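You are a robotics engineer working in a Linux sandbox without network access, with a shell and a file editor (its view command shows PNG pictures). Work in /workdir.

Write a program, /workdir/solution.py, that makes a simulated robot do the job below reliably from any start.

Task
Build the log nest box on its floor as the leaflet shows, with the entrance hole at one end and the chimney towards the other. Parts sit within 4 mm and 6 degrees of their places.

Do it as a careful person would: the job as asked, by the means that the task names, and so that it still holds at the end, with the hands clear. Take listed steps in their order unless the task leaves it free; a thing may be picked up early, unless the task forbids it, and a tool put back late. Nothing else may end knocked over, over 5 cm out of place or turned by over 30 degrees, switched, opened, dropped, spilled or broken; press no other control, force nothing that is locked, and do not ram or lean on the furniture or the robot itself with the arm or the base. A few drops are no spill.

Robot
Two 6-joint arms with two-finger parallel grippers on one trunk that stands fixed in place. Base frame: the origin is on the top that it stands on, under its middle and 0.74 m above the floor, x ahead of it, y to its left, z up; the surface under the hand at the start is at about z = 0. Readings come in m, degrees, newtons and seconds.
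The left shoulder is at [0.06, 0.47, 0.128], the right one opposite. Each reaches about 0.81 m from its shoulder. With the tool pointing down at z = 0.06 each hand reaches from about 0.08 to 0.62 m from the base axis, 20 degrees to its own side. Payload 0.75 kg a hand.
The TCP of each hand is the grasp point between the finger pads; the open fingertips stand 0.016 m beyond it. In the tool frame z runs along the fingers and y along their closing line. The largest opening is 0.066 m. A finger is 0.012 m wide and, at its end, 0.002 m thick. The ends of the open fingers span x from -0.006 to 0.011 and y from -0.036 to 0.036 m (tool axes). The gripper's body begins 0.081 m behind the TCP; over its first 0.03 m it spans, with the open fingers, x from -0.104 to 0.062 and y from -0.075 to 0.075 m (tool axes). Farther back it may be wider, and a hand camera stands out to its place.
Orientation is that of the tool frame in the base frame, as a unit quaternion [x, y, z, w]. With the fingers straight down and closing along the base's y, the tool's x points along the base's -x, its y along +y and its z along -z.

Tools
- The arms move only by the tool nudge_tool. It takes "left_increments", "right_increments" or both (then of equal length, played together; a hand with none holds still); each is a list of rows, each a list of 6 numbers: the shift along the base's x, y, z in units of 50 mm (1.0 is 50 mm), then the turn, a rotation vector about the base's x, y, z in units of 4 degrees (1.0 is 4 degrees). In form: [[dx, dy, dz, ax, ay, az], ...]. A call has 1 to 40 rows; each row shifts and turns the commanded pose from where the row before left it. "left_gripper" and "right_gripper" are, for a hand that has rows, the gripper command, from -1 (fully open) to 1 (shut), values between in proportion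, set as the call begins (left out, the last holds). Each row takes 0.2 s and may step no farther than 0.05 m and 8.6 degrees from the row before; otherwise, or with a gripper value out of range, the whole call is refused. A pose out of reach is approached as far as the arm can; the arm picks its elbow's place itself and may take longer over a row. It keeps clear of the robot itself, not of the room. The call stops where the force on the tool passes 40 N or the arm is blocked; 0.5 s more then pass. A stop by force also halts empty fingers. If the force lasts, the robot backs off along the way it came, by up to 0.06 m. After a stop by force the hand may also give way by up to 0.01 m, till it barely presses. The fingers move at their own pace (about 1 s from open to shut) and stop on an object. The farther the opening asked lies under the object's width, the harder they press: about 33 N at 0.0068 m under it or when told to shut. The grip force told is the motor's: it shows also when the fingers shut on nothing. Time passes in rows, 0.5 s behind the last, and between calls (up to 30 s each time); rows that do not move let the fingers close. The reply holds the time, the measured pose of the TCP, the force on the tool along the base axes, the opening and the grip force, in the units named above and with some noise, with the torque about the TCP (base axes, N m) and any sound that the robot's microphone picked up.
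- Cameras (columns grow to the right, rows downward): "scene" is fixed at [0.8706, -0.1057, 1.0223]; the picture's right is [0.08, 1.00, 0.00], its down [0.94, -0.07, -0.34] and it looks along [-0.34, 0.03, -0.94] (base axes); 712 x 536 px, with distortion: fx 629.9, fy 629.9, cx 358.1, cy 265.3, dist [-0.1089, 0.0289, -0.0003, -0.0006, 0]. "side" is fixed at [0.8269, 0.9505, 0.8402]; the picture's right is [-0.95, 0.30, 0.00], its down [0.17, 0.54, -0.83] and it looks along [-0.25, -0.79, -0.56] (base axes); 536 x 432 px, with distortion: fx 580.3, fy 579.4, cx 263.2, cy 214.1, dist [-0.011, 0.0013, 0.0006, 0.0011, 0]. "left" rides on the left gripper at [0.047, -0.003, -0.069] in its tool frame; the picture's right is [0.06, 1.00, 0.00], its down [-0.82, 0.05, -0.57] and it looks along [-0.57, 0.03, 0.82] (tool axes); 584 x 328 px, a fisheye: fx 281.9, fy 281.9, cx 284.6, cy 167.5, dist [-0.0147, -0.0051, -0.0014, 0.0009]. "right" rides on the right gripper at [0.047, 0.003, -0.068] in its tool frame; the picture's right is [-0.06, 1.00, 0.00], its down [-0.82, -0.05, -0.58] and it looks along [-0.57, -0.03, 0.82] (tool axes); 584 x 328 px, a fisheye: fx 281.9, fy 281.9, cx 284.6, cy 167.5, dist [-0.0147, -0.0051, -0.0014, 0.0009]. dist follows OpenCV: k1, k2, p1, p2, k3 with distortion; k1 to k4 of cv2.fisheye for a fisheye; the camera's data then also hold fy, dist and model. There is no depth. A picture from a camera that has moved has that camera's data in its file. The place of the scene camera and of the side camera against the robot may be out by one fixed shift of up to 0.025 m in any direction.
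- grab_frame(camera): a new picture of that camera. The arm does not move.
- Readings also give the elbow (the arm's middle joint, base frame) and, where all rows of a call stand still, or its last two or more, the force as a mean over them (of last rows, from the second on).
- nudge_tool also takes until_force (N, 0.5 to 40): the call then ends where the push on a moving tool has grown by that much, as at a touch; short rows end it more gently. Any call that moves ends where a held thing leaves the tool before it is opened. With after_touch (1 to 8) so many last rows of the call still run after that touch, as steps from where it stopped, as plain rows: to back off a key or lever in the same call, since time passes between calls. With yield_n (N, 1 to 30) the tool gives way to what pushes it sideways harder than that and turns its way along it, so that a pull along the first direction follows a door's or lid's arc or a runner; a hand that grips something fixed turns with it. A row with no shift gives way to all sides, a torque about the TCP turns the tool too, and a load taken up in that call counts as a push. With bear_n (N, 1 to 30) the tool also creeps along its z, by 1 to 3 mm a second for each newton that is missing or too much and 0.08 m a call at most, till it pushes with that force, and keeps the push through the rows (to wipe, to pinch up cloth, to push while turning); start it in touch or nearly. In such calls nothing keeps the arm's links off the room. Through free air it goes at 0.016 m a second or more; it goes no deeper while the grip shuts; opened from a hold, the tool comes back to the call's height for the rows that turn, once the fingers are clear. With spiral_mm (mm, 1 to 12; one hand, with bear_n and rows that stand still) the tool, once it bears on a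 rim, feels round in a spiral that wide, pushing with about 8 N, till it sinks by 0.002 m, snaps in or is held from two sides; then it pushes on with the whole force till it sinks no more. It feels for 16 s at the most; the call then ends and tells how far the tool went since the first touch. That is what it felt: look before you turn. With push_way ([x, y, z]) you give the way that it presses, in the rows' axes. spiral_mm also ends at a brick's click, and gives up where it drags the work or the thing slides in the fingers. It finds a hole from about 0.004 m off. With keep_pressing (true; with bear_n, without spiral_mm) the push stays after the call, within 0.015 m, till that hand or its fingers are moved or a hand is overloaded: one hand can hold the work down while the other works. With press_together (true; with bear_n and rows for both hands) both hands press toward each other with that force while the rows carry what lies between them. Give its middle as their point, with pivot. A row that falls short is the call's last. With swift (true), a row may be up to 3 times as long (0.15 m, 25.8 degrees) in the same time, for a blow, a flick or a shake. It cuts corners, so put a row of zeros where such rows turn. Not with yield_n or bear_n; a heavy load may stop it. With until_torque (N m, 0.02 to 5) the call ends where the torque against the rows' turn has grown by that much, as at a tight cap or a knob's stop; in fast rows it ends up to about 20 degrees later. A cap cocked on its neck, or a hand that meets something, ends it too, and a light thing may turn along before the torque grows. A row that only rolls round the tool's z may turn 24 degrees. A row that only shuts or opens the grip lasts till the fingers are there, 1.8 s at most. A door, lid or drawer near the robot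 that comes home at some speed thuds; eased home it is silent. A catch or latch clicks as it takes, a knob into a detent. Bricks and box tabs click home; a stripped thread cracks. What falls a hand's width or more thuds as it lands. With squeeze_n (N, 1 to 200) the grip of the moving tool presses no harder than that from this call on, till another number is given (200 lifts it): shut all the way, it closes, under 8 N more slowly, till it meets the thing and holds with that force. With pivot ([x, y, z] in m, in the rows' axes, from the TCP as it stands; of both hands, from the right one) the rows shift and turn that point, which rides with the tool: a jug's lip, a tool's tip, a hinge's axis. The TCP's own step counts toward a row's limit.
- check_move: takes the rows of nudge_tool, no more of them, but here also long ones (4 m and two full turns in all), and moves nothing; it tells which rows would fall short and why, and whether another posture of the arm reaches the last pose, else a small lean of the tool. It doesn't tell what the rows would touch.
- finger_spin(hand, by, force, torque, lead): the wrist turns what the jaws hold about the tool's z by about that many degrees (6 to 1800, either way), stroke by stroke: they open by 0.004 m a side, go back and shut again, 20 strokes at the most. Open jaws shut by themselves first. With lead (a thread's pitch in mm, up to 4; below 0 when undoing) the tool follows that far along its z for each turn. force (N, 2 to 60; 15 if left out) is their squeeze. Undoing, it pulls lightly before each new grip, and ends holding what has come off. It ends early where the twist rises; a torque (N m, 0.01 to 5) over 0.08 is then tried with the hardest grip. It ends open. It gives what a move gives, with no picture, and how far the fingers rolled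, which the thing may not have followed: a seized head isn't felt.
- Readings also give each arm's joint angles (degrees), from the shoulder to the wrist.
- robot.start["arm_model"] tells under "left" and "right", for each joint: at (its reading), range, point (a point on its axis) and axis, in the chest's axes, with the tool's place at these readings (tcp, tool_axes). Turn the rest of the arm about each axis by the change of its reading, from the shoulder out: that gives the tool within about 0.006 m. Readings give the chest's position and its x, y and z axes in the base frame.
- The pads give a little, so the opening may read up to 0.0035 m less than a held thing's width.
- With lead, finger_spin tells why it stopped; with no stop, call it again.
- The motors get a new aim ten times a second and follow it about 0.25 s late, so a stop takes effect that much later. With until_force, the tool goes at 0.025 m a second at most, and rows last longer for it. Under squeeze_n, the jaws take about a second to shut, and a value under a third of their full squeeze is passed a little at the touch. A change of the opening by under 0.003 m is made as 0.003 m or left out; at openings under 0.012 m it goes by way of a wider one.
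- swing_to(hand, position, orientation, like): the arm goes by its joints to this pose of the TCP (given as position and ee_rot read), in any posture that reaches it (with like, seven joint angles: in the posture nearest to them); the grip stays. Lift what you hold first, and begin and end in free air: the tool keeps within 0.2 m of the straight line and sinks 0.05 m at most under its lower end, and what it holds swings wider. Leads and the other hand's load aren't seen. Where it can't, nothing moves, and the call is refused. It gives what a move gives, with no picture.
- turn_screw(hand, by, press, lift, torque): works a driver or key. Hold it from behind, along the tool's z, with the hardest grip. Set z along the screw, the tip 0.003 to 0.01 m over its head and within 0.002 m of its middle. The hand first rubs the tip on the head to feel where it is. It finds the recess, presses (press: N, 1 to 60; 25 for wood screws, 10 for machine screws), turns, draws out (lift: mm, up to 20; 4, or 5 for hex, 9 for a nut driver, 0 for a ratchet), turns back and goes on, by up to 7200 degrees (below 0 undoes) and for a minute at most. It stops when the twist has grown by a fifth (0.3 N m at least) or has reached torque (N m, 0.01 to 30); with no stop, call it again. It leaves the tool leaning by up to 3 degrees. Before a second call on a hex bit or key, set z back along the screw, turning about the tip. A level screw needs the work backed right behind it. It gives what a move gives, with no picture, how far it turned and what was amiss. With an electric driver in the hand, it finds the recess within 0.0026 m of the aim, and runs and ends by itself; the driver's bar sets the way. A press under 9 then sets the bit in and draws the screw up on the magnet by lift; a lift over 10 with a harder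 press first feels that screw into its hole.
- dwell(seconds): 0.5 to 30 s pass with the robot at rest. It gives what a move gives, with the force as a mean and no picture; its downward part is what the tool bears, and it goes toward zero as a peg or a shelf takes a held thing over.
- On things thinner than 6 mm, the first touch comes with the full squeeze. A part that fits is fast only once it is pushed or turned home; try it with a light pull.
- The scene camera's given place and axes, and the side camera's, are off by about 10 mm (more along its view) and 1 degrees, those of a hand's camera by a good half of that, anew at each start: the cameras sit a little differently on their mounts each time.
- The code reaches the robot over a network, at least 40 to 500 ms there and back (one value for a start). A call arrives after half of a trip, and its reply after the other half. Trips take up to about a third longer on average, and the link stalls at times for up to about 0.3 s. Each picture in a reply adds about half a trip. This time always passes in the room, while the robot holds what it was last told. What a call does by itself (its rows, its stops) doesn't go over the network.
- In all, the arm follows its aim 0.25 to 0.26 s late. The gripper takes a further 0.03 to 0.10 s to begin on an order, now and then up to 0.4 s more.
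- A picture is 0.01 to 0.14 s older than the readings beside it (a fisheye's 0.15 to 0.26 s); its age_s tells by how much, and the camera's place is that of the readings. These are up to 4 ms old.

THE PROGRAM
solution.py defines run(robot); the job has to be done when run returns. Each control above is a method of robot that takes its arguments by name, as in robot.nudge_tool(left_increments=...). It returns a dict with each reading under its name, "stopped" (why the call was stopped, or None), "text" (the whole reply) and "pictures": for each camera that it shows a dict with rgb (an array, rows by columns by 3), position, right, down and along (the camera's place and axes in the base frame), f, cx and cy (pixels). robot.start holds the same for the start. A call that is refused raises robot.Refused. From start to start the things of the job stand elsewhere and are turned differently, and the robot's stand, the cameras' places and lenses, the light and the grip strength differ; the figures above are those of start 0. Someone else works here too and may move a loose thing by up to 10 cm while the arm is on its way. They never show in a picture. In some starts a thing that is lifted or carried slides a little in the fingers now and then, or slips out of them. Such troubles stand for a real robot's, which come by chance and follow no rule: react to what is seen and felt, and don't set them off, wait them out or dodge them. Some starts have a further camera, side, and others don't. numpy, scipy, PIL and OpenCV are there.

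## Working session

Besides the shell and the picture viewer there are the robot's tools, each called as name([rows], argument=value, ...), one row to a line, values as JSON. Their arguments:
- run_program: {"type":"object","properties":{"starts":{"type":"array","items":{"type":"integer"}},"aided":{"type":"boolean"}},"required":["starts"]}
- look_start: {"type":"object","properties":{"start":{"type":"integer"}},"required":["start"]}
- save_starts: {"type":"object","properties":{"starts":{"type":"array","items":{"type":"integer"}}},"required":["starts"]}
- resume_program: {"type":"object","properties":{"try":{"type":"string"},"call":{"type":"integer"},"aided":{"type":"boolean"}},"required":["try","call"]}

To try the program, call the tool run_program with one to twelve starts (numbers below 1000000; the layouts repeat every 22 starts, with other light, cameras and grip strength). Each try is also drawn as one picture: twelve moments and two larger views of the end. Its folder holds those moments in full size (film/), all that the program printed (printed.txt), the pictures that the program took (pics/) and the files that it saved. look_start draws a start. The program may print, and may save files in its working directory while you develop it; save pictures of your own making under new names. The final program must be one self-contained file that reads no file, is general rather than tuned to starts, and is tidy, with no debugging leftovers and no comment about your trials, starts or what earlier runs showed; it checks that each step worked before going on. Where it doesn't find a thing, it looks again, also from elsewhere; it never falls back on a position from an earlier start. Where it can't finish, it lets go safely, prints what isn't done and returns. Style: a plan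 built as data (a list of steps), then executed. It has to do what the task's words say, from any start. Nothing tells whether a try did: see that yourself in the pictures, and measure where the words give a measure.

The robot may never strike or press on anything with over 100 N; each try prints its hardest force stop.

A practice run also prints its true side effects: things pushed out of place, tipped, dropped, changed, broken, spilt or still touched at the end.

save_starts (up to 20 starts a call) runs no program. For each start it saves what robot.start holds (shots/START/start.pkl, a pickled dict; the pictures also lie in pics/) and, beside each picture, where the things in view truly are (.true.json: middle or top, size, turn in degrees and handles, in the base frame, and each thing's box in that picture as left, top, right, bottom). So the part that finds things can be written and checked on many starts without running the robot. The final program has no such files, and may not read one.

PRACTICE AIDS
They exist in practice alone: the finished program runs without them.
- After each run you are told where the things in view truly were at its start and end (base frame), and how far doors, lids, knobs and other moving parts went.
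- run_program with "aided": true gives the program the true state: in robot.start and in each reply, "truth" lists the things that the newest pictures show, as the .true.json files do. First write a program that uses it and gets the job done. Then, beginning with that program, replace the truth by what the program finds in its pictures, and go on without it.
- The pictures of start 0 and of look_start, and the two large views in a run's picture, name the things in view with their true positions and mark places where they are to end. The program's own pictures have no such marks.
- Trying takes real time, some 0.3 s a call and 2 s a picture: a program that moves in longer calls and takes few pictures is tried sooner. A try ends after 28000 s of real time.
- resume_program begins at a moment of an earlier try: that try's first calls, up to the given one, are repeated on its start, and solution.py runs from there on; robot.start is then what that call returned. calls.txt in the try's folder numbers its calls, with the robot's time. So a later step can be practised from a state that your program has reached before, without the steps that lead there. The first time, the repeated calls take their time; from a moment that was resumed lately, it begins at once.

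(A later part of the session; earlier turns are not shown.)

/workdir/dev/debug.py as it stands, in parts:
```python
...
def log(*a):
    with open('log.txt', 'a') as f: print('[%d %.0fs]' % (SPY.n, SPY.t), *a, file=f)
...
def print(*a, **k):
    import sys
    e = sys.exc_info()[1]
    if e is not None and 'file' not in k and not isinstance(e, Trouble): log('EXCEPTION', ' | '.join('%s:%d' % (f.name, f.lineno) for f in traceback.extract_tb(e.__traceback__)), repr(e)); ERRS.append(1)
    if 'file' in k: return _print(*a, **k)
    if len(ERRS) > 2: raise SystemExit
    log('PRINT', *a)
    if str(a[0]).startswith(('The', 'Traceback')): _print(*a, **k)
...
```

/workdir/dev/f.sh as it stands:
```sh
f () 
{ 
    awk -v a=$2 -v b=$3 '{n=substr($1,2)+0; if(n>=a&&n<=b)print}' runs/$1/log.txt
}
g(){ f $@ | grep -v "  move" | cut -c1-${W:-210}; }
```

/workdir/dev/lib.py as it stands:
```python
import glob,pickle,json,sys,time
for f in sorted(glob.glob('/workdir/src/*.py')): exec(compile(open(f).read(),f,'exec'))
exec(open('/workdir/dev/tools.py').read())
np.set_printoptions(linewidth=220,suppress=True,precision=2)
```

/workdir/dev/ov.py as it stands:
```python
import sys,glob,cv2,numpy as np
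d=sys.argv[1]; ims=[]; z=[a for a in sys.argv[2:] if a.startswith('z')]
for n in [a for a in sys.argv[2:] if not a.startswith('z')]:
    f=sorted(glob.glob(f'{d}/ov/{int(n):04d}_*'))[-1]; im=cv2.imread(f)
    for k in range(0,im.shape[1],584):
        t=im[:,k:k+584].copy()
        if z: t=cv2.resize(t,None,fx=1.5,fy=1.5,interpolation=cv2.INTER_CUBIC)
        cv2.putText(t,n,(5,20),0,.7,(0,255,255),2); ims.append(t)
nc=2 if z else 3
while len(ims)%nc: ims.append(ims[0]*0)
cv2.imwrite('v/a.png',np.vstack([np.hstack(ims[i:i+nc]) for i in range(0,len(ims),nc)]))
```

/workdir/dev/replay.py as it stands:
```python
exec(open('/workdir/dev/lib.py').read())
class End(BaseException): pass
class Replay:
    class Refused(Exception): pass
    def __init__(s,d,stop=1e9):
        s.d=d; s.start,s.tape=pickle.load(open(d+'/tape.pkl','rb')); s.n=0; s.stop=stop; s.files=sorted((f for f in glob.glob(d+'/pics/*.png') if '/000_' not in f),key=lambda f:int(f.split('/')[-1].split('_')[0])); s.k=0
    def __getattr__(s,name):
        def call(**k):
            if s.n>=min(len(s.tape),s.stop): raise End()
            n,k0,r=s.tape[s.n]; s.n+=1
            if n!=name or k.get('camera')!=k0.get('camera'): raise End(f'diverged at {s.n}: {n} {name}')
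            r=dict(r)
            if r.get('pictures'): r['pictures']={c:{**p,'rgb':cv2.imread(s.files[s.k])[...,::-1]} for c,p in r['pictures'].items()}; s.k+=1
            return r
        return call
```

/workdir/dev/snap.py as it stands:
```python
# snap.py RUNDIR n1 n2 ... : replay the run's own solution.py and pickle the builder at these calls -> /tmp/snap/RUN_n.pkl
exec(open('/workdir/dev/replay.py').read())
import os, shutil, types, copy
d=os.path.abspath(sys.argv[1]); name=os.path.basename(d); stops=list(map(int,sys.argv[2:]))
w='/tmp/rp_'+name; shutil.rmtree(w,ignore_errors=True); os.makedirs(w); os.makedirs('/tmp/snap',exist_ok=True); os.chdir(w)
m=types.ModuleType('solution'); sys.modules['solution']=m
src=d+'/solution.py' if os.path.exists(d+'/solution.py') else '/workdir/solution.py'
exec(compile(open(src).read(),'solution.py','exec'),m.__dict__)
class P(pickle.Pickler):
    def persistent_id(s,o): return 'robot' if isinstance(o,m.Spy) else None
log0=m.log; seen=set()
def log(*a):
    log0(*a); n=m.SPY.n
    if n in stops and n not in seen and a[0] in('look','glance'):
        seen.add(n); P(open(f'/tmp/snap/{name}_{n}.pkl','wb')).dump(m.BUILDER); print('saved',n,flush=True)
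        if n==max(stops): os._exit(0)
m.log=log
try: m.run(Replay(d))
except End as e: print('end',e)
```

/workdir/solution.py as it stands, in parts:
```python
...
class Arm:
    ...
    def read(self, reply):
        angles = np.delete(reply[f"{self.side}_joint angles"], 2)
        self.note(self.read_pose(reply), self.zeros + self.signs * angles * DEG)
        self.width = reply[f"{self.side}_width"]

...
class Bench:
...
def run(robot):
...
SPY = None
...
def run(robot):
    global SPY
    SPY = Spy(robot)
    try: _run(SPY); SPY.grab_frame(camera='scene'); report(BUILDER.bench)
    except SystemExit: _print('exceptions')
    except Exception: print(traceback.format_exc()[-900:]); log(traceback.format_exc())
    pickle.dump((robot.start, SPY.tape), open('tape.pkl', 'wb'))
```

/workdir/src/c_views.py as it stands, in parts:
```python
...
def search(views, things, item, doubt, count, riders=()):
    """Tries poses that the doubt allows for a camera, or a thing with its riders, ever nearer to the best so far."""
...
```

```bash
cd /workdir; . dev/f.sh; W=200 f 023_start147 505 700 | grep -av "opening\|> park\|^.*glance scene$" | grep -av "   move . 1 \[ *-\?0\.[0-9 ] " | cut -c1-200 | head -90; python3 - <<'EOF'
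import glob,re,collections,numpy as np
S=collections.defaultdict(list)
for f in sorted(glob.glob('runs/02[123]_*/log.txt')):
    kind=None
    for l in open(f,errors='ignore'):
        m=re.search(r'> take \w+ ([a-z ]+?) *$',l)
        if m: kind=m.group(1)
        for a,b in re.findall(r'load (\d+)/(\d+)',l):
            s=int(a)/(int(b)+2); S[kind].append(s)
            if s<.62: print(f[5:17],l[:12],kind,a,b,re.search(r'g\[[^\]]*\]',l).group(0))
for k,v in S.items(): print(k,len(v),np.round(np.percentile(v,[1,5,25,50]),2))
EOF
```

```text
[507 879s] look  +S r 288/324 d[ 0.1 -0.   0.   0.  -0.  -0. ] load 140/158 g[ 0.2  0.  -0.1 -0.2  0.2  0.1] l 326/366 d[ 0. -0.  0. -0. -0.  0.] floor 42/48 1.7s
[507 879s] misfit log [-0.4 -0.4  0.2] dz 0.1
[507 879s] > centre right log 
[507 879s] misfit log [ 0.7 -0.5  0.1] dz -0.0
[507 879s] > let_go right
[512 885s] look  +S r 353/373 d[-0.1 -0.1 -0.1 -0.   0.1 -0. ] l 353/407 d[-0.1 -0.  -0.1  0.  -0.   0. ] floor 30/37 1.7s
[512 885s] === END True cpu 11
[513 885s] === STEP 8 entrance gable [-56.   0.  90.]
[513 885s] > take left entrance gable  
[514 896s]   move l 3 [ 35.5  50.1 -50.9 -61.1  33.8  91.2] err [-0.02  0.52 -1.    0.35  0.83 -0.47]
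[515 896s] look  l 257/291 d[ 0.1 -0.5  0.2  0.  -0.1 -0.1] floor 11/18 0.4s
[518 900s] look  l 300/326 d[-0.1  0.1  0.7  0.1 -0.1 -0. ] floor 15/18 0.4s
[520 904s]   move l 2 [ 0.   2.8  0.  -0.4 -1.1  2.1] err [ 0.    0.03 -0.02 -0.16  0.25  0.05]
[522 908s] STOPPED stopped in row 7 (left hand): the held thing left the tool; the commanded pose is now the measured one time: 908.1
[522 908s] TROUBLE the left arm was stopped: stopped in row 7 (left hand): the held thing left the tool; the commanded pose is now the measured one
[522 908s] PRINT Stage 8: the left arm was stopped: stopped in row 7 (left hand): the held thing left the tool; the commanded pose is now the measured one.
[522 908s] > recover
[523 909s] > lose entrance gable
[525 916s]   move l 1 [ 56.8 -60.5  37.4  63.1  20.4 -96. ] err [-1.21 -0.26 -2.71  1.21  2.04  0.06]
[526 922s]   move r 1 [-94.5 -54.3  52.2  13.3   6.9 -53.7] err [ 1.03  0.23  1.6  -1.5  -1.1   1.24]
[527 922s] glance scene NEW entrance gable [555.  139.3  12. ]
[527 922s] > peer 
[528 931s]   move l 1 [ -52.4   34.6   -8.8  -49.1  -35.8 -102.7] err [-0.23 -0.48 -1.81  2.09  2.15 -2.58]
[529 931s] look  l 349/364 d[ 0.1  0.2  0.3  0.  -0.1  0.1] floor 1/3 0.3s
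[529 931s] examine entrance gable True [ 0.  0. -0. -0. -0.  0.] at [555.5 139.9  50.3] zz [-0. -0. 10.]
[529 931s] === STEP 8 entrance gable [-56.   0.  90.]
[529 931s] > take left entrance gable  
[530 938s]   move l 1 [ -2.   30.4 -37.   -5.7  22.8 181.6] err [ 0.01 -0.18 -0.54 -0.32  0.64 -0.89]
[531 938s] look  l 300/339 d[ 0.6  0.1 -0.2 -0.  -0.1 -0.2] floor 13/22 0.4s
[534 942s] look  l 337/370 d[-0.1 -0.3  0.6  0.1 -0.1 -0. ] floor 14/19 0.4s
[535 946s]   move l 2 [ 0.   2.6  0.   0.3 -0.8  2.1] err [ 0.   -0.36 -0.1  -0.25  0.01 -0.01]
[536 948s]   move l 2 [ 0.   0.4  0.   0.3  0.1 -0. ] err [-0.02 -0.11 -0.05  0.02  0.12 -0.26]
[539 951s] look  l 267/286 d[ 0.1  0.2  0.2  0.  -0.1 -0.1] load 83/86 g[-1.   0.7  0.  -1.3 -0.8 -1.2] floor 8/8 0.5s
[539 951s] > set_in left entrance gable 
[539 951s] > watch left  
[540 958s]   move r 1 [ 79.4  11.2  14.4  13.3 -57.5 -14.9] err [ 0.58  0.36  0.33 -3.78 -0.8   3.9 ]
[541 962s]   move l 3 [-23.6  -1.2 -12.4  10.4 -14.3 -17.4] err [-0.37  1.09 -1.4   0.42  0.81 -0.77]
[544 962s] look  +S l 231/261 d[ 0.4 -1.3  0.4 -0.2  0.2 -0. ] load 178/192 g[-0.3  0.1  0.2  0.   0.4  0.2] r 453/515 d[ 0.3 -0.2 -0.5 -0.   0.   0.3] floor 14/19 1.5s
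[548 966s] look  +S l 228/259 d[-0.1 -0.4 -0.3  0.   0.1 -0. ] load 175/208 g[ 0.   0.2  0.  -0.1 -0.1  0.1] r 446/515 d[ 0.3  0.1 -0.1 -0.  -0.  -0. ] floor 12/19 1.8s
[549 972s]   move l 2 [0.  1.4 0.  0.3 0.1 0.4] err [ 0.04  0.16 -0.66 -0.01  0.07 -0.11]
[549 972s] LOWER entrance gable [ 1.4 -0.6 16.9  1.4  0.2 16.2] -> [ 0.8  1.2  2.5  0.7  1.6 -0.1]
[552 972s] look  +S l 230/247 d[ 0.1 -0.3  0.1  0.  -0.  -0.1] load 144/153 g[-0.3  0.1  0.1 -0.  -0.4  0.2] r 377/409 d[-0.1  0.1 -0.2  0.   0.  -0. ] floor 13/19 1.7s
[552 972s] misfit entrance gable [1.  1.8 1. ] dz 1.9
[552 972s] > centre left entrance gable 
[552 972s] misfit entrance gable [1.6 2.1 0.8] dz 2.0
[556 976s] look  +S l 230/253 d[-0.  -0.1 -0.1 -0.   0.   0. ] load 139/149 g[-1.  -0.4  0.3  0.5 -1.1  0.1] r 369/401 d[ 0.   0.1 -0.1 -0.   0.  -0. ] floor 18/26 1.9s
[556 976s] misfit entrance gable [ 0.1  0.3 -0.2] dz 0.7
[556 976s] > let_go left
[561 983s] look  +S l 180/218 d[ 0.   0.4 -0.4  0.   0.  -0. ] r 375/412 d[ 0.1 -0.1  0.1 -0.  -0.  -0. ] floor 11/19 1.3s
[561 983s] === END True cpu 14
[562 983s] === STEP 8 plain gable [56.  0. 90.]
[562 983s] > take right plain gable  
[563 989s]   move r 1 [-10.8  -2.7   2.4  -4.8  33.8 -50.2] err [ 0.3  -0.47  1.53 -1.13 -2.45  1.32]
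[564 989s] look  r 308/341 d[-0.6  0.4  0.3  0.1  0.  -0. ] floor 3/5 0.5s
[569 996s] look  r 335/371 d[-0.1  0.3 -1.   0.1 -0.2  0. ] floor 38/42 0.4s
[574 1004s]   move r 2 [ 0.   3.9  0.   0.  -0.3 -0.6] err [-0.01  0.4   0.03 -0.03 -1.18 -0.08]
[578 1008s] look  r 333/351 d[-0.1  0.   0.1 -0.  -0.   0. ] load 163/167 g[-1.4  0.6 -0.1 -0.7 -0.   0.2] floor 5/6 0.5s
[578 1008s] > set_in right plain gable 
[578 1008s] > watch right  
[579 1013s]   move l 1 [ 16.1 -33.6  69.1 -24.9  -6.8  46.3] err [ 0.61 -0.5  -0.36  0.5   0.78 -0.44]
[580 1016s]   move r 2 [ 19.9  33.8 -63.2   1.   32.7  19. ] err [-0.03 -1.06  2.36 -0.32 -1.84 -0.36]
[583 1016s] look  +S r 391/405 d[-0.1  0.3 -0.4 -0.  -0.1  0. ] load 228/243 g[-0.2 -0.1  0.   0.1 -0.1 -0. ] l 333/389 d[ 0.2 -0.  -0.3 -0.1 -0.1  0.1] floor 38/41 2.0s
[587 1021s] look  +S r 353/383 d[ 0.   0.1 -0.1 -0.   0.  -0.1] load 194/208 g[ 0.2  0.1  0.  -0.1  0.   0. ] l 288/322 d[ 0.   0.1  0.1  0.  -0.   0. ] floor 38/41 1.9s
[588 1026s]   move r 2 [0.  1.4 0.  0.5 0.1 0.2] err [ 0.03 -0.45 -0.03  0.03 -0.77 -0.33]
[588 1026s] LOWER plain gable [ 0.5  2.  12.7  0.5  2.5  8.9] -> [-3.2  1.8  4.9 -3.2  2.5  0.8]
[591 1026s] look  +S r 329/370 d[-0.1  0.2  0.   0.1  0.  -0. ] load 192/208 g[ 0.8 -0.2 -0.1  0.2  0.9  0.3] l 277/306 d[-0.1  0.   0.2  0.  -0.  -0. ] floor 40/41 1.9s
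[591 1026s] misfit plain gable [-1.2  2.7  2.5] dz 2.2
[591 1026s] misfit plain gable [-1.2  2.7  2.5] dz 2.2
[608 1052s] RUB plain gable 17 None sank 1.8
[608 1052s] misfit plain gable [-2.4  2.3  0.7] dz 1.5
[612 1053s] look  +S r 371/386 d[-0.1  0.  -0.2  0.  -0.  -0.1] load 185/196 g[ 1.  -0.1 -0.2  0.1  1.1 -0.3] l 280/316 d[ 0.1 -0.   0.1  0.  -0.   0. ] floor 39/41 2.0s
[613 1059s]   move r 2 [0.  1.9 0.  0.6 0.4 0.6] err [-0.2  -0.57 -0.32 -0.07 -1.01 -0.56]
[613 1059s] LOWER plain gable [-0.1  3.1 17.  -0.2  4.3 14.5] -> [-3.5  5.2  6.9 -3.6  6.   4.4]
[616 1059s] look  +S r 363/393 d[-0.   0.   0.1 -0.   0.  -0. ] load 190/199 g[ 1.6 -0.3 -0.2  0.4  1.7  0.1] l 269/306 d[ 0.  0.  0.  0. -0. -0.] floor 38/43 1.9s
[616 1059s] misfit plain gable [-0.8  6.2  5.7] dz -0.9
[616 1059s] misfit plain gable [-0.8  6.2  5.7] dz -0.9
[633 1085s] RUB plain gable 17 None sank -0.0
[633 1085s] misfit plain gable [-1.4  2.7  5.7] dz -1.8
[637 1087s] look  +S r 379/393 d[-0.1  0.1 -0.4 -0.  -0.  -0. ] load 198/203 g[-0.6 -0.7 -0.1  0.7 -0.7  0.1] l 284/320 d[ 0.2 -0.   0.1 -0.  -0.  -0. ] floor 37/38 1.9s
[638 1091s]   move r 1 [-1.   0.5  0.   2.7  1.2 -0.6] err [-0.29  0.32 -0.02 -0.25 -0.38 -0.44]
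[642 1093s] look  +S r 353/376 d[ 0.   0.1  0.3  0.  -0.  -0. ] load 191/196 g[ 0.1  0.  -0.  -0.   0.1 -0. ] l 278/308 d[-0.  -0.  -0.1 -0.   0.  -0. ] floor 27/31 1.9s
[643 1098s]   move r 2 [ 0.   1.4  0.   0.5  0.3 -0.1] err [ 0.05 -0.32 -0.15  0.09 -0.61 -0.29]
[643 1098s] LOWER plain gable [-0.1  3.  12.8 -0.1  2.9  9.7] -> [-3.2  1.4  3.7 -3.3  2.   0.9]
[646 1098s] look  +S r 330/357 d[-0.1  0.1 -0.   0.  -0.   0. ] load 185/188 g[ 1.1  0.2 -0.  -0.2  1.3 -0.1] l 266/291 d[ 0.  -0.1  0.   0.   0.  -0. ] floor 25/29 1.9s
[646 1098s] misfit plain gable [-0.7  1.9  1.8] dz 0.0
[646 1098s] > centre right plain gable 
[646 1098s] misfit plain gable [-0.7  3.3  1.3] dz 0.9
[650 1103s] look  +S r 324/355 d[ 0.1 -0.2  0.1  0.  -0.  -0. ] load 172/183 g[ 0.1 -0.  -0.  -0.   0.1 -0. ] l 265/287 d[ 0.   0.1 -0.   0.   0.  -0. ] floor 23/25 2.0s
[650 1103s] misfit plain gable [0.4 2.2 0.6] dz 0.4
[654 1107s] look  +S r 318/354 d[-0.1 -0.  -0.1  0.  -0.  -0. ] load 176/186 g[ 0.  -0.1  0.1  0.1  0.1 -0. ] l 264/290 d[ 0.1 -0.   0.1 -0.   0.  -0. ] floor 21/23 1.8s
021_start134 [601 1215s]  chimney 45 93 g[ 0.8 -0.2  4.4 -1.9 -0.3 -0.3]
021_start134 [610 1226s]  chimney 56 97 g[-0.   0.  -0.3  0.  -0.8 -0.1]
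021_start136 [150 288s] l log 71 115 g[-1.9 -1.3  2.5 -1.8 -5.  -0.3]
021_start136 [156 307s] l log 89 186 g[-1.4 -2.1  0.6  1.2 -1.2 -1.6]
021_start136 [160 311s] l log 105 207 g[ 1.2  0.1 -2.2 -0.4  0.5  0. ]
021_start136 [164 316s] l log 127 218 g[0. 0. 0. 0. 0. 0.]
021_start138 [490 806s] l ridge pole 67 115 g[ 0.6 -0.1 -0.9  0.2  0.4  0.3]
022_start125 [529 910s] l ridge pole 94 150 g[-0.2 -0.   0.2  0.  -0.1  0.1]
022_start125 [537 921s] l ridge pole 83 139 g[-0.  -0.1 -0.   0.2  0.2  0. ]
022_start126 [624 1021s]  chimney 36 66 g[ 0.   0.  -0.3 -0.5 -1.  -0.1]
022_start127 [145 323s] l log 94 188 g[-2.7  0.6  4.2 -5.4  3.1 -2. ]
022_start127 [149 328s] l log 121 217 g[-0.8 -0.5  0.8 -5.  -0.9 -3.3]
022_start128 [505 822s] l ridge pole 86 147 g[-0.3  0.2  0.3  0.2  0.   0.4]
022_start128 [509 827s] l ridge pole 78 141 g[-0.3  0.3  0.4  0.5 -0.3  0.2]
022_start128 [517 836s] l ridge pole 78 139 g[ 0.2 -0.  -0.1  0.8  0.1  0. ]
022_start130 [532 912s] l ridge pole 66 105 g[-1.4 -0.1  2.9  0.3 -0.6  0.3]
022_start130 [536 922s] l ridge pole 63 107 g[-0.3  0.3  0.8 -0.4 -0.1 -0.5]
022_start131 [487 754s] l ridge pole 80 130 g[-1.6  0.4 -1.  -0.2 -1.9 -0.2]
023_start147 [273 507s] l log 83 148 g[-0.4 -0.   1.2  0.1  1.5  0.2]
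023_start147 [278 517s] l log 85 214 g[0. 0. 0. 0. 0. 0.]
023_start147 [281 524s] l log 77 143 g[-2.   0.  -0.   0.3 -0.3 -0.1]
023_start147 [287 534s] l log 74 218 g[0. 0. 0. 0. 0. 0.]
023_start147 [290 541s] l log 71 142 g[-0.8  0.1 -0.   0.6 -0.1 -0.4]
023_start147 [292 547s] l log 74 150 g[0. 0. 0. 0. 0. 0.]
023_start147 [815 1408s]  chimney 51 101 g[-1.8 -0.   0.6  0.3  0.8  0.1]
023_start147 [822 1415s]  chimney 53 96 g[-0.6  0.1  0.3 -0.1  0.4 -0.4]
023_start147 [830 1427s]  chimney 50 93 g[-0.7  0.1  0.3 -0.5  3.5 -0.2]
023_start151 [533 1130s]  ridge pole 106 170 g[-0.5 -0.  -0.2  0.5  0.1  0.2]
023_start152 [484 981s] l ridge pole 76 123 g[-0.3 -0.1  1.   0.5 -0.6 -0.2]
023_start152 [488 992s] l ridge pole 74 118 g[-1.   0.2  1.2 -0.5  0.4 -0.1]
log 2053 [0.71 0.81 0.89 0.92]
entrance gable 209 [0.82 0.85 0.9  0.92]
plain gable 187 [0.8  0.87 0.91 0.93]
ridge pole 403 [0.58 0.64 0.73 0.81]
roof 287 [0.86 0.91 0.94 0.96]
chimney 214 [0.53 0.67 0.78 0.84]
```

```bash
cd /workdir; python3 dev/ov.py runs/023_start147 815 822 830 851 z
```

```text
(no output)
```

View /workdir/v/a.png

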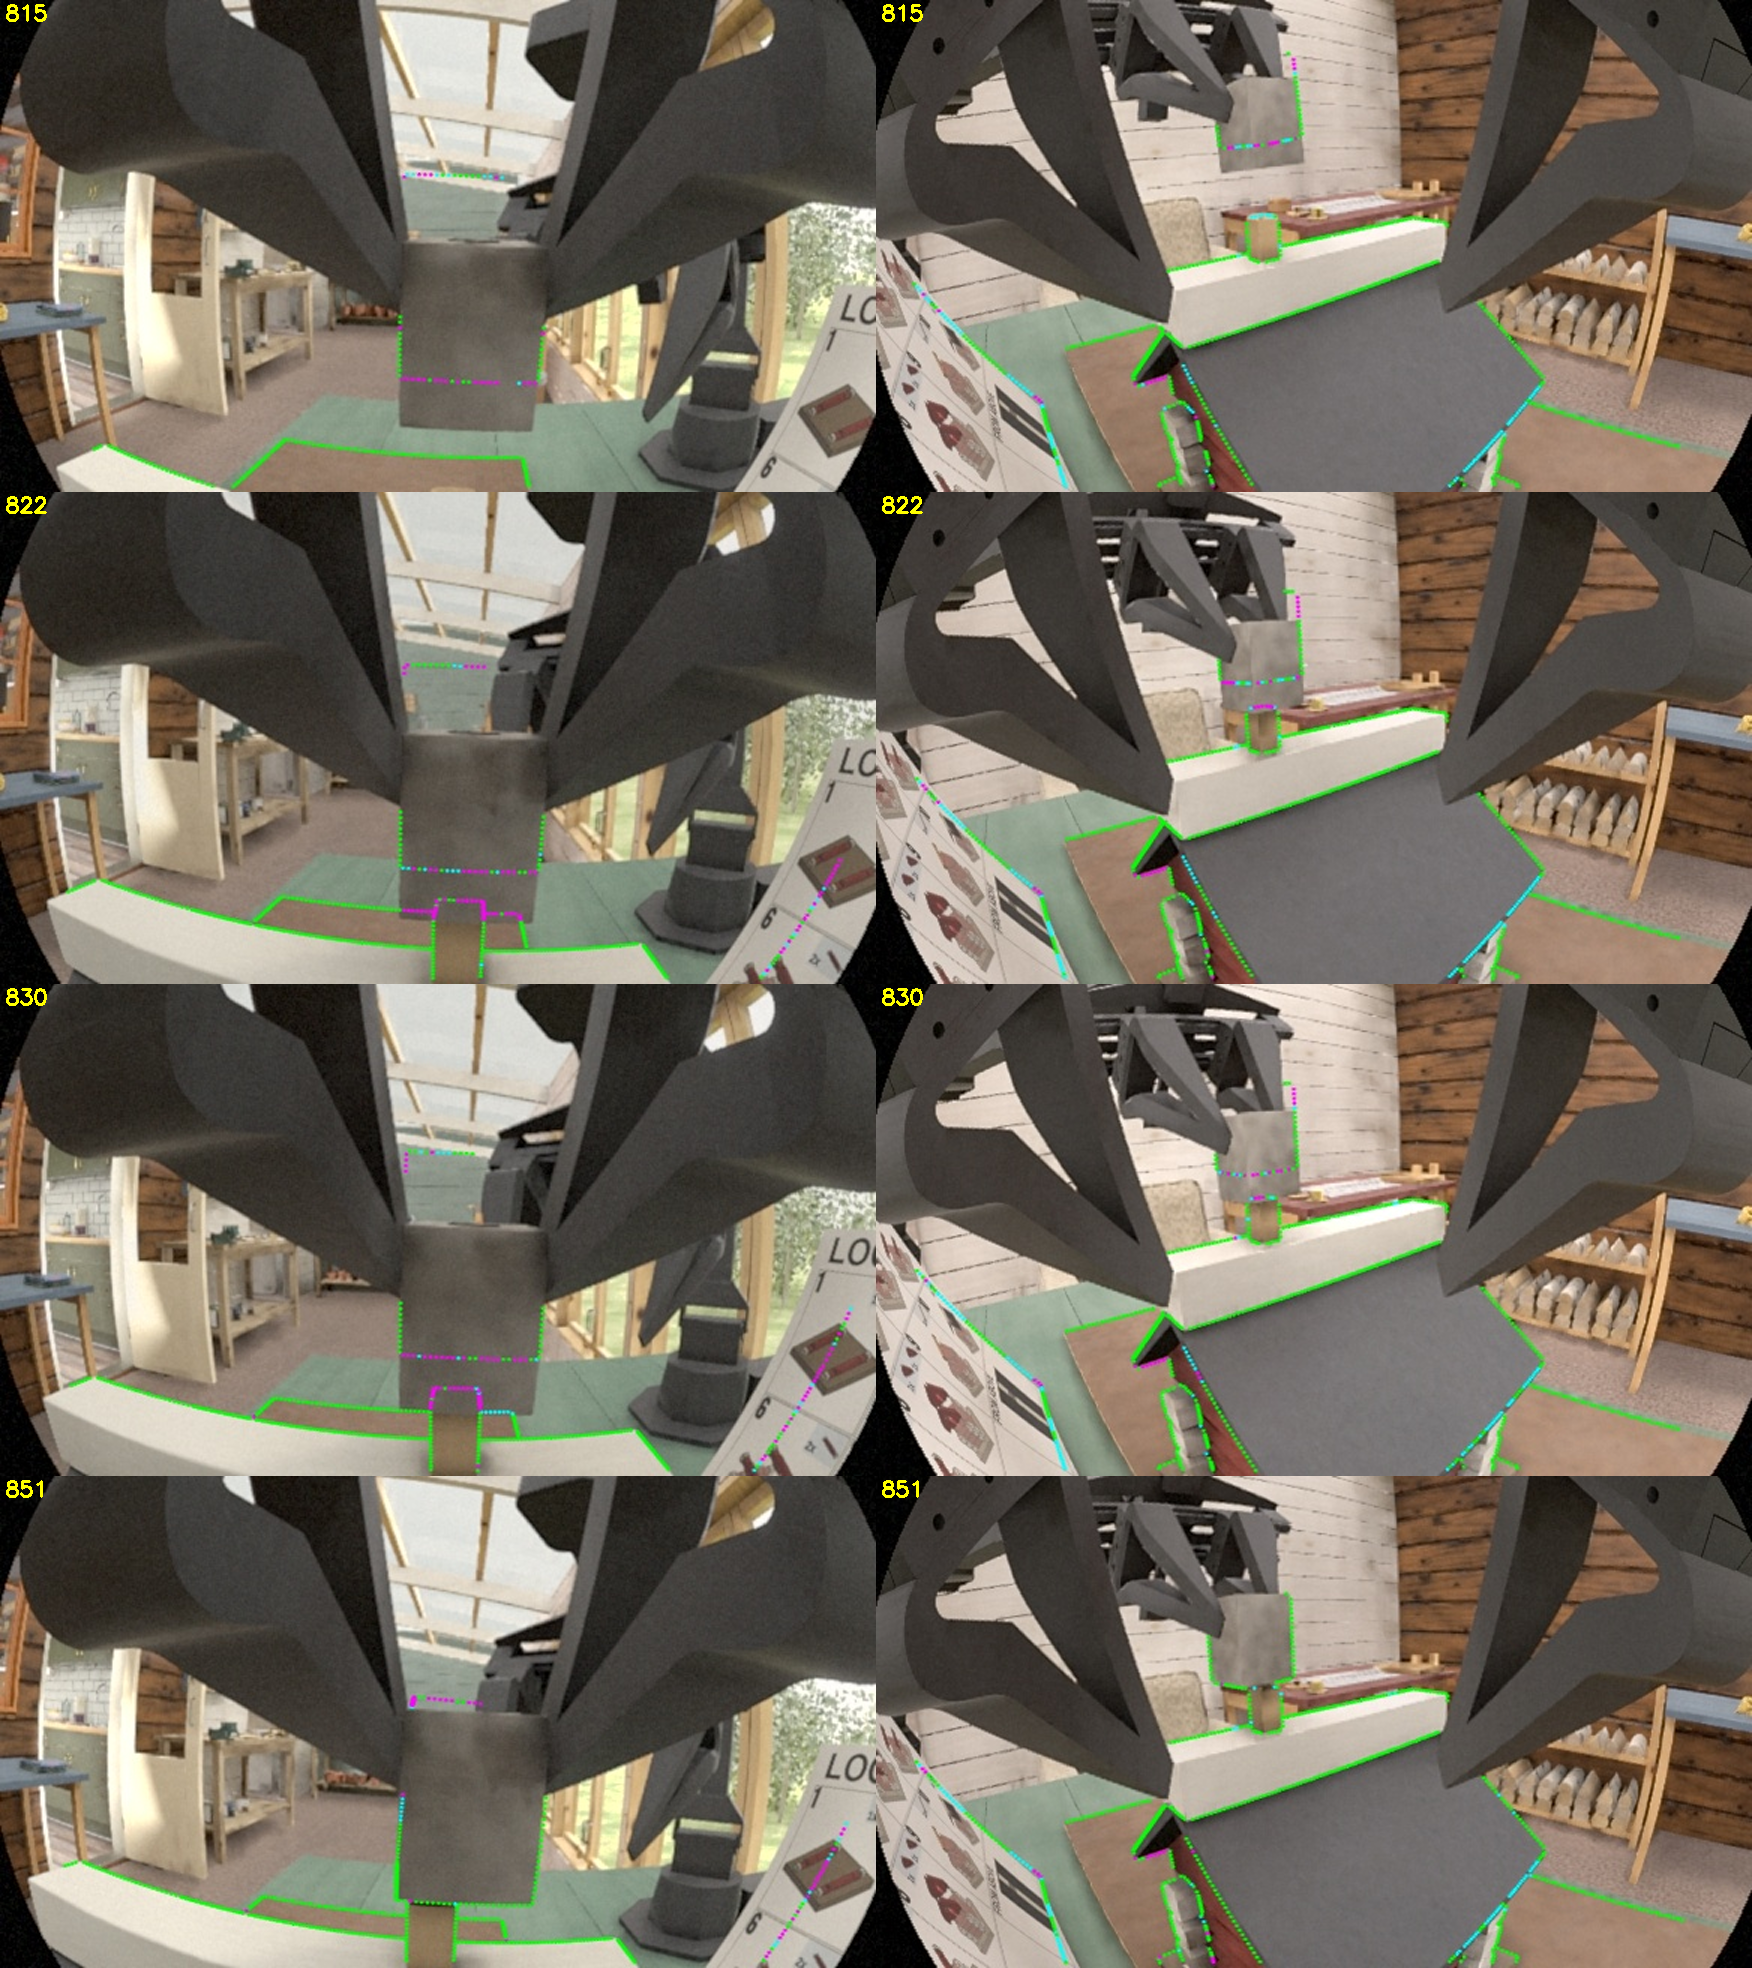

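```bash
cd /workdir; export OMP_NUM_THREADS=1 OPENBLAS_NUM_THREADS=1; . dev/f.sh; W=200 f 023_start147 265 330 | grep -av "opening\|> park" | grep -av "   move . 1 \[ *-\?0\.[0-9 ] " | cut -c1-200; python3 dev/snap.py runs/023_start147 273 278 281 287 810 815 822 830
```

```text
[265 493s] look  r 243/288 d[-0.5  0.   1.2 -0.1  0.1  0.1] floor 0/0 0.1s
[265 493s] examine log True [ -0.1   0.   -0.1 -90.    1.1  -0. ] at [ 537.3 -471.7   23.5] zz [-0. -0. 10.]
[265 493s] === STEP 5 log [ 0. 56. 66.]
[265 493s] > take right log  
[266 498s]   move r 1 [ 42.1  12.7 -12.7 -32.9  -5.6 -64.4] err [ 0.04  0.31 -0.43 -0.35  0.51  0.32]
[267 498s] look  r 345/350 d[-0.  -0.1 -1.3 -0.1 -0.   0. ] floor 14/15 0.2s
[269 500s] look  r 307/327 d[ 0.2 -0.  -0.2 -0.1  0.1 -0.1] floor 6/8 0.2s
[270 503s]   move r 2 [ 0.   2.8  0.   0.2 -0.8 -0.2] err [ 0.1   0.14 -0.04 -0.2   0.24  0.02]
[273 507s] look  r 310/386 d[-0.   0.1  0.   0.   0.   0. ] load 83/148 g[-0.4 -0.   1.2  0.1  1.5  0.2] floor 13/15 0.2s
[273 507s] > set_in right log 
[273 507s] > watch right  
[274 514s]   move l 1 [   3.2    6.6   -1.7  -26.6   -2.9 -161.5] err [-0.01  0.06  0.08  0.08  0.09 -0.14]
[275 517s]   move r 2 [ 20.7 -12.1  12.7   0.   -3.1  20.6] err [-0.03 -0.28 -0.02 -0.06  0.23 -0.35]
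[278 517s] look  +S r 284/364 d[-0.5  0.3  0.3  0.2 -0.2  0. ] load 85/214 g[0. 0. 0. 0. 0. 0.] l 419/545 d[-0.5 -0.2  0.2  0.  -0.   0. ] floor 77/83 POOR log 85/214 w0.11 1.2s
[278 517s] TROUBLE the log is no longer held as it was
[278 517s] PRINT Stage 5: the log is no longer held as it was.
[278 517s] > recover
[279 524s]   move l 1 [ 68.3 -37.   10.9  68.3  28.7  83.8] err [-0.27  0.04  0.19 -0.05 -0.31 -0.45]
[281 524s] look  +S r 277/362 d[ 0.1  0.   0.1  0.  -0.  -0. ] load 77/143 g[-2.   0.  -0.   0.3 -0.3 -0.1] floor 28/28 0.8s
[282 524s] glance scene
[282 524s] === STEP 5 log [ 0. 56. 66.]
[282 524s] > set_in right log 
[282 524s] > watch right  
[283 532s]   move l 1 [-68.   36.8 -11.  -68.4 -28.4 -83.1] err [ 0.02 -0.17  0.41  0.    0.17  0.54]
[287 534s] look  +S r 253/347 d[-0.2  0.2  0.1  0.  -0.   0. ] load 74/218 g[0. 0. 0. 0. 0. 0.] l 463/589 d[-0.6  0.3 -0.  -0.  -0.1  0.1] floor 77/85 POOR log 74/218 w0.10 1.2s
[287 534s] TROUBLE the log is no longer held as it was
[287 534s] PRINT Stage 5: the log is no longer held as it was.
[287 534s] > recover
[288 541s]   move l 1 [ 68.3 -36.7  10.4  68.5  28.5  83.1] err [-0.4  -0.37  0.57 -0.11 -0.39 -0.77]
[290 541s] look  +S r 253/344 d[ 0.1 -0.  -0.1  0.  -0.  -0. ] load 71/142 g[-0.8  0.1 -0.   0.6 -0.1 -0.4] floor 27/27 0.9s
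[290 541s] > put_down right
[291 547s]   move r 3 [-16.5   0.7   5.7   0.8  -7.4 -16.4] err [ 0.04  0.22 -0.18 -0.32  0.06  0.14]
[292 547s] look  r 369/478 d[-0.2 -0.2  0.3 -0.   0.1  0. ] load 74/150 g[0. 0. 0. 0. 0. 0.] floor 29/31 0.4s
[294 552s]   move r 2 [ 0.   1.6  0.  -0.1 -0.7  0.1] err [-0.01 -0.28  0.13  0.03  0.14 -0.04]
[294 552s] LOWER log [-0.  -0.4 13.1 -0.  -0.3 12. ] -> [0.6 0.2 0.1 0.6 0.3 0.5]
[294 552s] > let_go right
[297 555s] look  r 342/443 d[ 0.2  0.2 -0.2 -0.   0.   0. ] floor 28/32 POOR log 36/110 w0.19 0.4s
[298 555s] glance scene RELOCATED log [ 409.4 -237.3   23.5]
[299 555s] glance scene
[299 555s] > peer 
[300 564s]   move r 1 [-18.2 -15.   14.3  32.2  10.2  51.3] err [ 0.02  0.22 -0.46 -0.29  0.09  0.54]
[301 564s] look  r 337/379 d[ 0.1  0.7  0.6 -0.   0.1  0. ] floor 6/7 0.2s
[301 564s] examine log True [-0. -0.  0. -0.  0.  0.] at [ 411.1 -236.2   23.5] zz [ 0. -0. 10.]
[301 564s] === STEP 5 log [ 0. 56. 66.]
[301 564s] > take right log  
[302 570s]   move r 1 [ 22.8   2.3   5.9 -32.8 -18.5 -46.4] err [ 0.02 -0.02  0.21 -0.24  0.17  0.38]
[303 570s] look  r 250/255 d[ 0.1  0.1 -1.3  0.  -0.1 -0.2] floor 0/0 0.3s
[305 572s] look  r 191/200 d[ 0.5 -0.2 -0.3  0.   0.  -0. ] floor 0/0 0.3s
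[306 576s]   move r 2 [ 0.   3.2  0.   0.1 -1.5  0.2] err [ 0.05 -0.28  0.19 -0.18 -0.3   0.17]
[309 579s] look  r 266/276 d[-0.   0.3  0.3 -0.  -0.1 -0. ] load 140/141 g[-0.5  0.   0.3 -0.6 -0.  -0. ] floor 0/0 0.3s
[309 579s] > set_in right log 
[309 579s] > watch right  
[310 585s]   move l 1 [-68.   37.5 -11.7 -68.3 -28.3 -83. ] err [-0.04  0.27 -0.07  0.13 -0.29  0.18]
[311 589s]   move r 3 [ 12.1  12.5 -28.2  -0.4  17.2  10.6] err [-0.07 -0.08 -0.29 -0.11 -0.16 -0.3 ]
[314 589s] look  +S r 342/363 d[-0.3  0.1  0.2  0.2  0.   0.1] load 205/215 g[-1.  -0.   0.2  0.3  0.2  0.1] l 464/532 d[-0.4  0.2  0.1  0.   0.1  0. ] floor 72/78 1.5s
[318 593s] look  +S r 280/294 d[-0.2 -0.2  0.1  0.  -0.   0. ] load 166/176 g[-0.1  0.1 -0.  -0.6  0.1  0. ] l 421/481 d[ 0.1  0.2 -0.1 -0.1  0.  -0. ] floor 64/72 1.6s
[320 599s]   move r 2 [ 0.   1.3  0.  -0.3 -0.4  0. ] err [ 0.03 -0.22 -0.02 -0.    0.12 -0.01]
[320 599s] LOWER log [-0.9  0.5  9.7 -0.9  0.4 10.3] -> [-0.2  0.1  0.7 -0.2  0.2  0.5]
[323 599s] look  +S r 261/289 d[ 0.  -0.1  0.2 -0.  -0.1  0. ] load 149/165 g[ 0.1 -0.  -0.  -0.   0.1  0.1] l 416/464 d[-0.   0.  -0.1 -0.   0.  -0. ] floor 67/74 1.5s
[323 599s] misfit log [-0.3 -0.8  0.4] dz 0.4
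[323 599s] > centre right log 
[323 599s] misfit log [ 0.3 -1.2  0.4] dz 0.4
[327 602s] look  +S r 268/290 d[ 0.   0.2 -0.1  0.  -0.   0. ] load 155/167 g[-0.  -0.  -0.   0.1  0.   0. ] l 411/463 d[-0.  -0.1 -0.  -0.  -0.   0. ] floor 61/73 1.6s
[327 602s] misfit log [ 0.5 -0.9  0.4] dz 0.4
[327 602s] > let_go right
saved 273
saved 278
saved 281
saved 287
saved 810
saved 815
saved 822
saved 830
```

```bash
cd /workdir; export OMP_NUM_THREADS=1 OPENBLAS_NUM_THREADS=1; cat > dev/weak.py <<'EOF'
# weak.py RUNDIR last: replay the run's own solution.py; pickle (builder, views, support) wherever a load is weakly borne out
exec(open('/workdir/dev/replay.py').read())
import os, shutil, types
d=os.path.abspath(sys.argv[1]); name=os.path.basename(d); last=int(sys.argv[2])
w='/tmp/rp_'+name; shutil.rmtree(w,ignore_errors=True); os.makedirs(w); os.makedirs('/tmp/snap',exist_ok=True); os.chdir(w)
m=types.ModuleType('solution'); sys.modules['solution']=m
exec(compile(open(d+'/solution.py').read(),'solution.py','exec'),m.__dict__)
class P(pickle.Pickler):
    def persistent_id(s,o): return 'robot' if isinstance(o,m.Spy) else None
t0=m.Bench.take_in
def take_in(self,views,support,before):
    n=m.SPY.n
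    if any(a.load and support[a.load].share<.68 for a in views):
        for v in views.values(): v.maps={}
        P(open(f'/tmp/snap/w_{name}_{n}.pkl','wb')).dump((m.BUILDER,views,support))
    if n>=last: os._exit(0)
    t0(self,views,support,before)
m.Bench.take_in=take_in
try: m.run(Replay(d))
except End as e: print('end',e)
EOF
(python3 dev/weak.py runs/023_start147 890; python3 dev/weak.py runs/021_start136 170; python3 dev/weak.py runs/022_start127 155; python3 dev/weak.py runs/022_start128 530) >/tmp/c1 2>&1 & (python3 dev/weak.py runs/021_start134 630; python3 dev/weak.py runs/022_start126 640; python3 dev/weak.py runs/023_start152 520) > /tmp/c2 2>&1; wait; cat /tmp/c1 /tmp/c2; ls /tmp/snap/w_*
```

```text
Still running in the background as job /tmp/bash_jobs.1000/2f741e927d25 (pid 17127).
```

```bash
cd /workdir; ls /tmp/snap | head -50; cat /tmp/bash_jobs.1000/2f741e927d25/rc; tail -5 /tmp/bash_jobs.1000/2f741e927d25/stdout; wc -l src/*.py
```

```text
016_start500016_798.pkl
016_start500016_806.pkl
016_start500016_807.pkl
016_start500016_809.pkl
017_start20_575.pkl
017_start500002_673.pkl
017_start6_125.pkl
017_start6_128.pkl
018_start15_389.pkl
020_start114_26.pkl
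020_start114_30.pkl
020_start117_68.pkl
020_start117_70.pkl
020_start117_72.pkl
020_start117_77.pkl
020_start117_82.pkl
020_start121_584.pkl
020_start121_625.pkl
020_start121_660.pkl
020_start121_664.pkl
020_start121_714.pkl
020_start121_743.pkl
020_start121_846.pkl
020_start121_850.pkl
022_start130_649.pkl
022_start130_653.pkl
022_start130_657.pkl
023_start147_273.pkl
023_start147_278.pkl
023_start147_281.pkl
023_start147_287.pkl
023_start147_810.pkl
023_start147_815.pkl
023_start147_822.pkl
023_start147_830.pkl
w_021_start134_601.pkl
w_021_start134_610.pkl
w_021_start136_150.pkl
w_021_start136_156.pkl
w_021_start136_160.pkl
w_021_start136_164.pkl
w_021_start136_174.pkl
w_022_start126_624.pkl
w_022_start126_640.pkl
w_022_start127_145.pkl
w_022_start127_149.pkl
w_022_start128_497.pkl
w_022_start128_501.pkl
w_022_start128_505.pkl
w_022_start128_509.pkl
0
/tmp/snap/w_023_start147_822.pkl
/tmp/snap/w_023_start147_830.pkl
/tmp/snap/w_023_start147_867.pkl
/tmp/snap/w_023_start152_484.pkl
/tmp/snap/w_023_start152_488.pkl
    94 src/a_geometry.py
   201 src/b_shapes.py
   284 src/c_views.py
   271 src/d_finding.py
   304 src/e_arm.py
   409 src/f_bench.py
   255 src/g_routes.py
   467 src/h_job.py
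  2285 total
```

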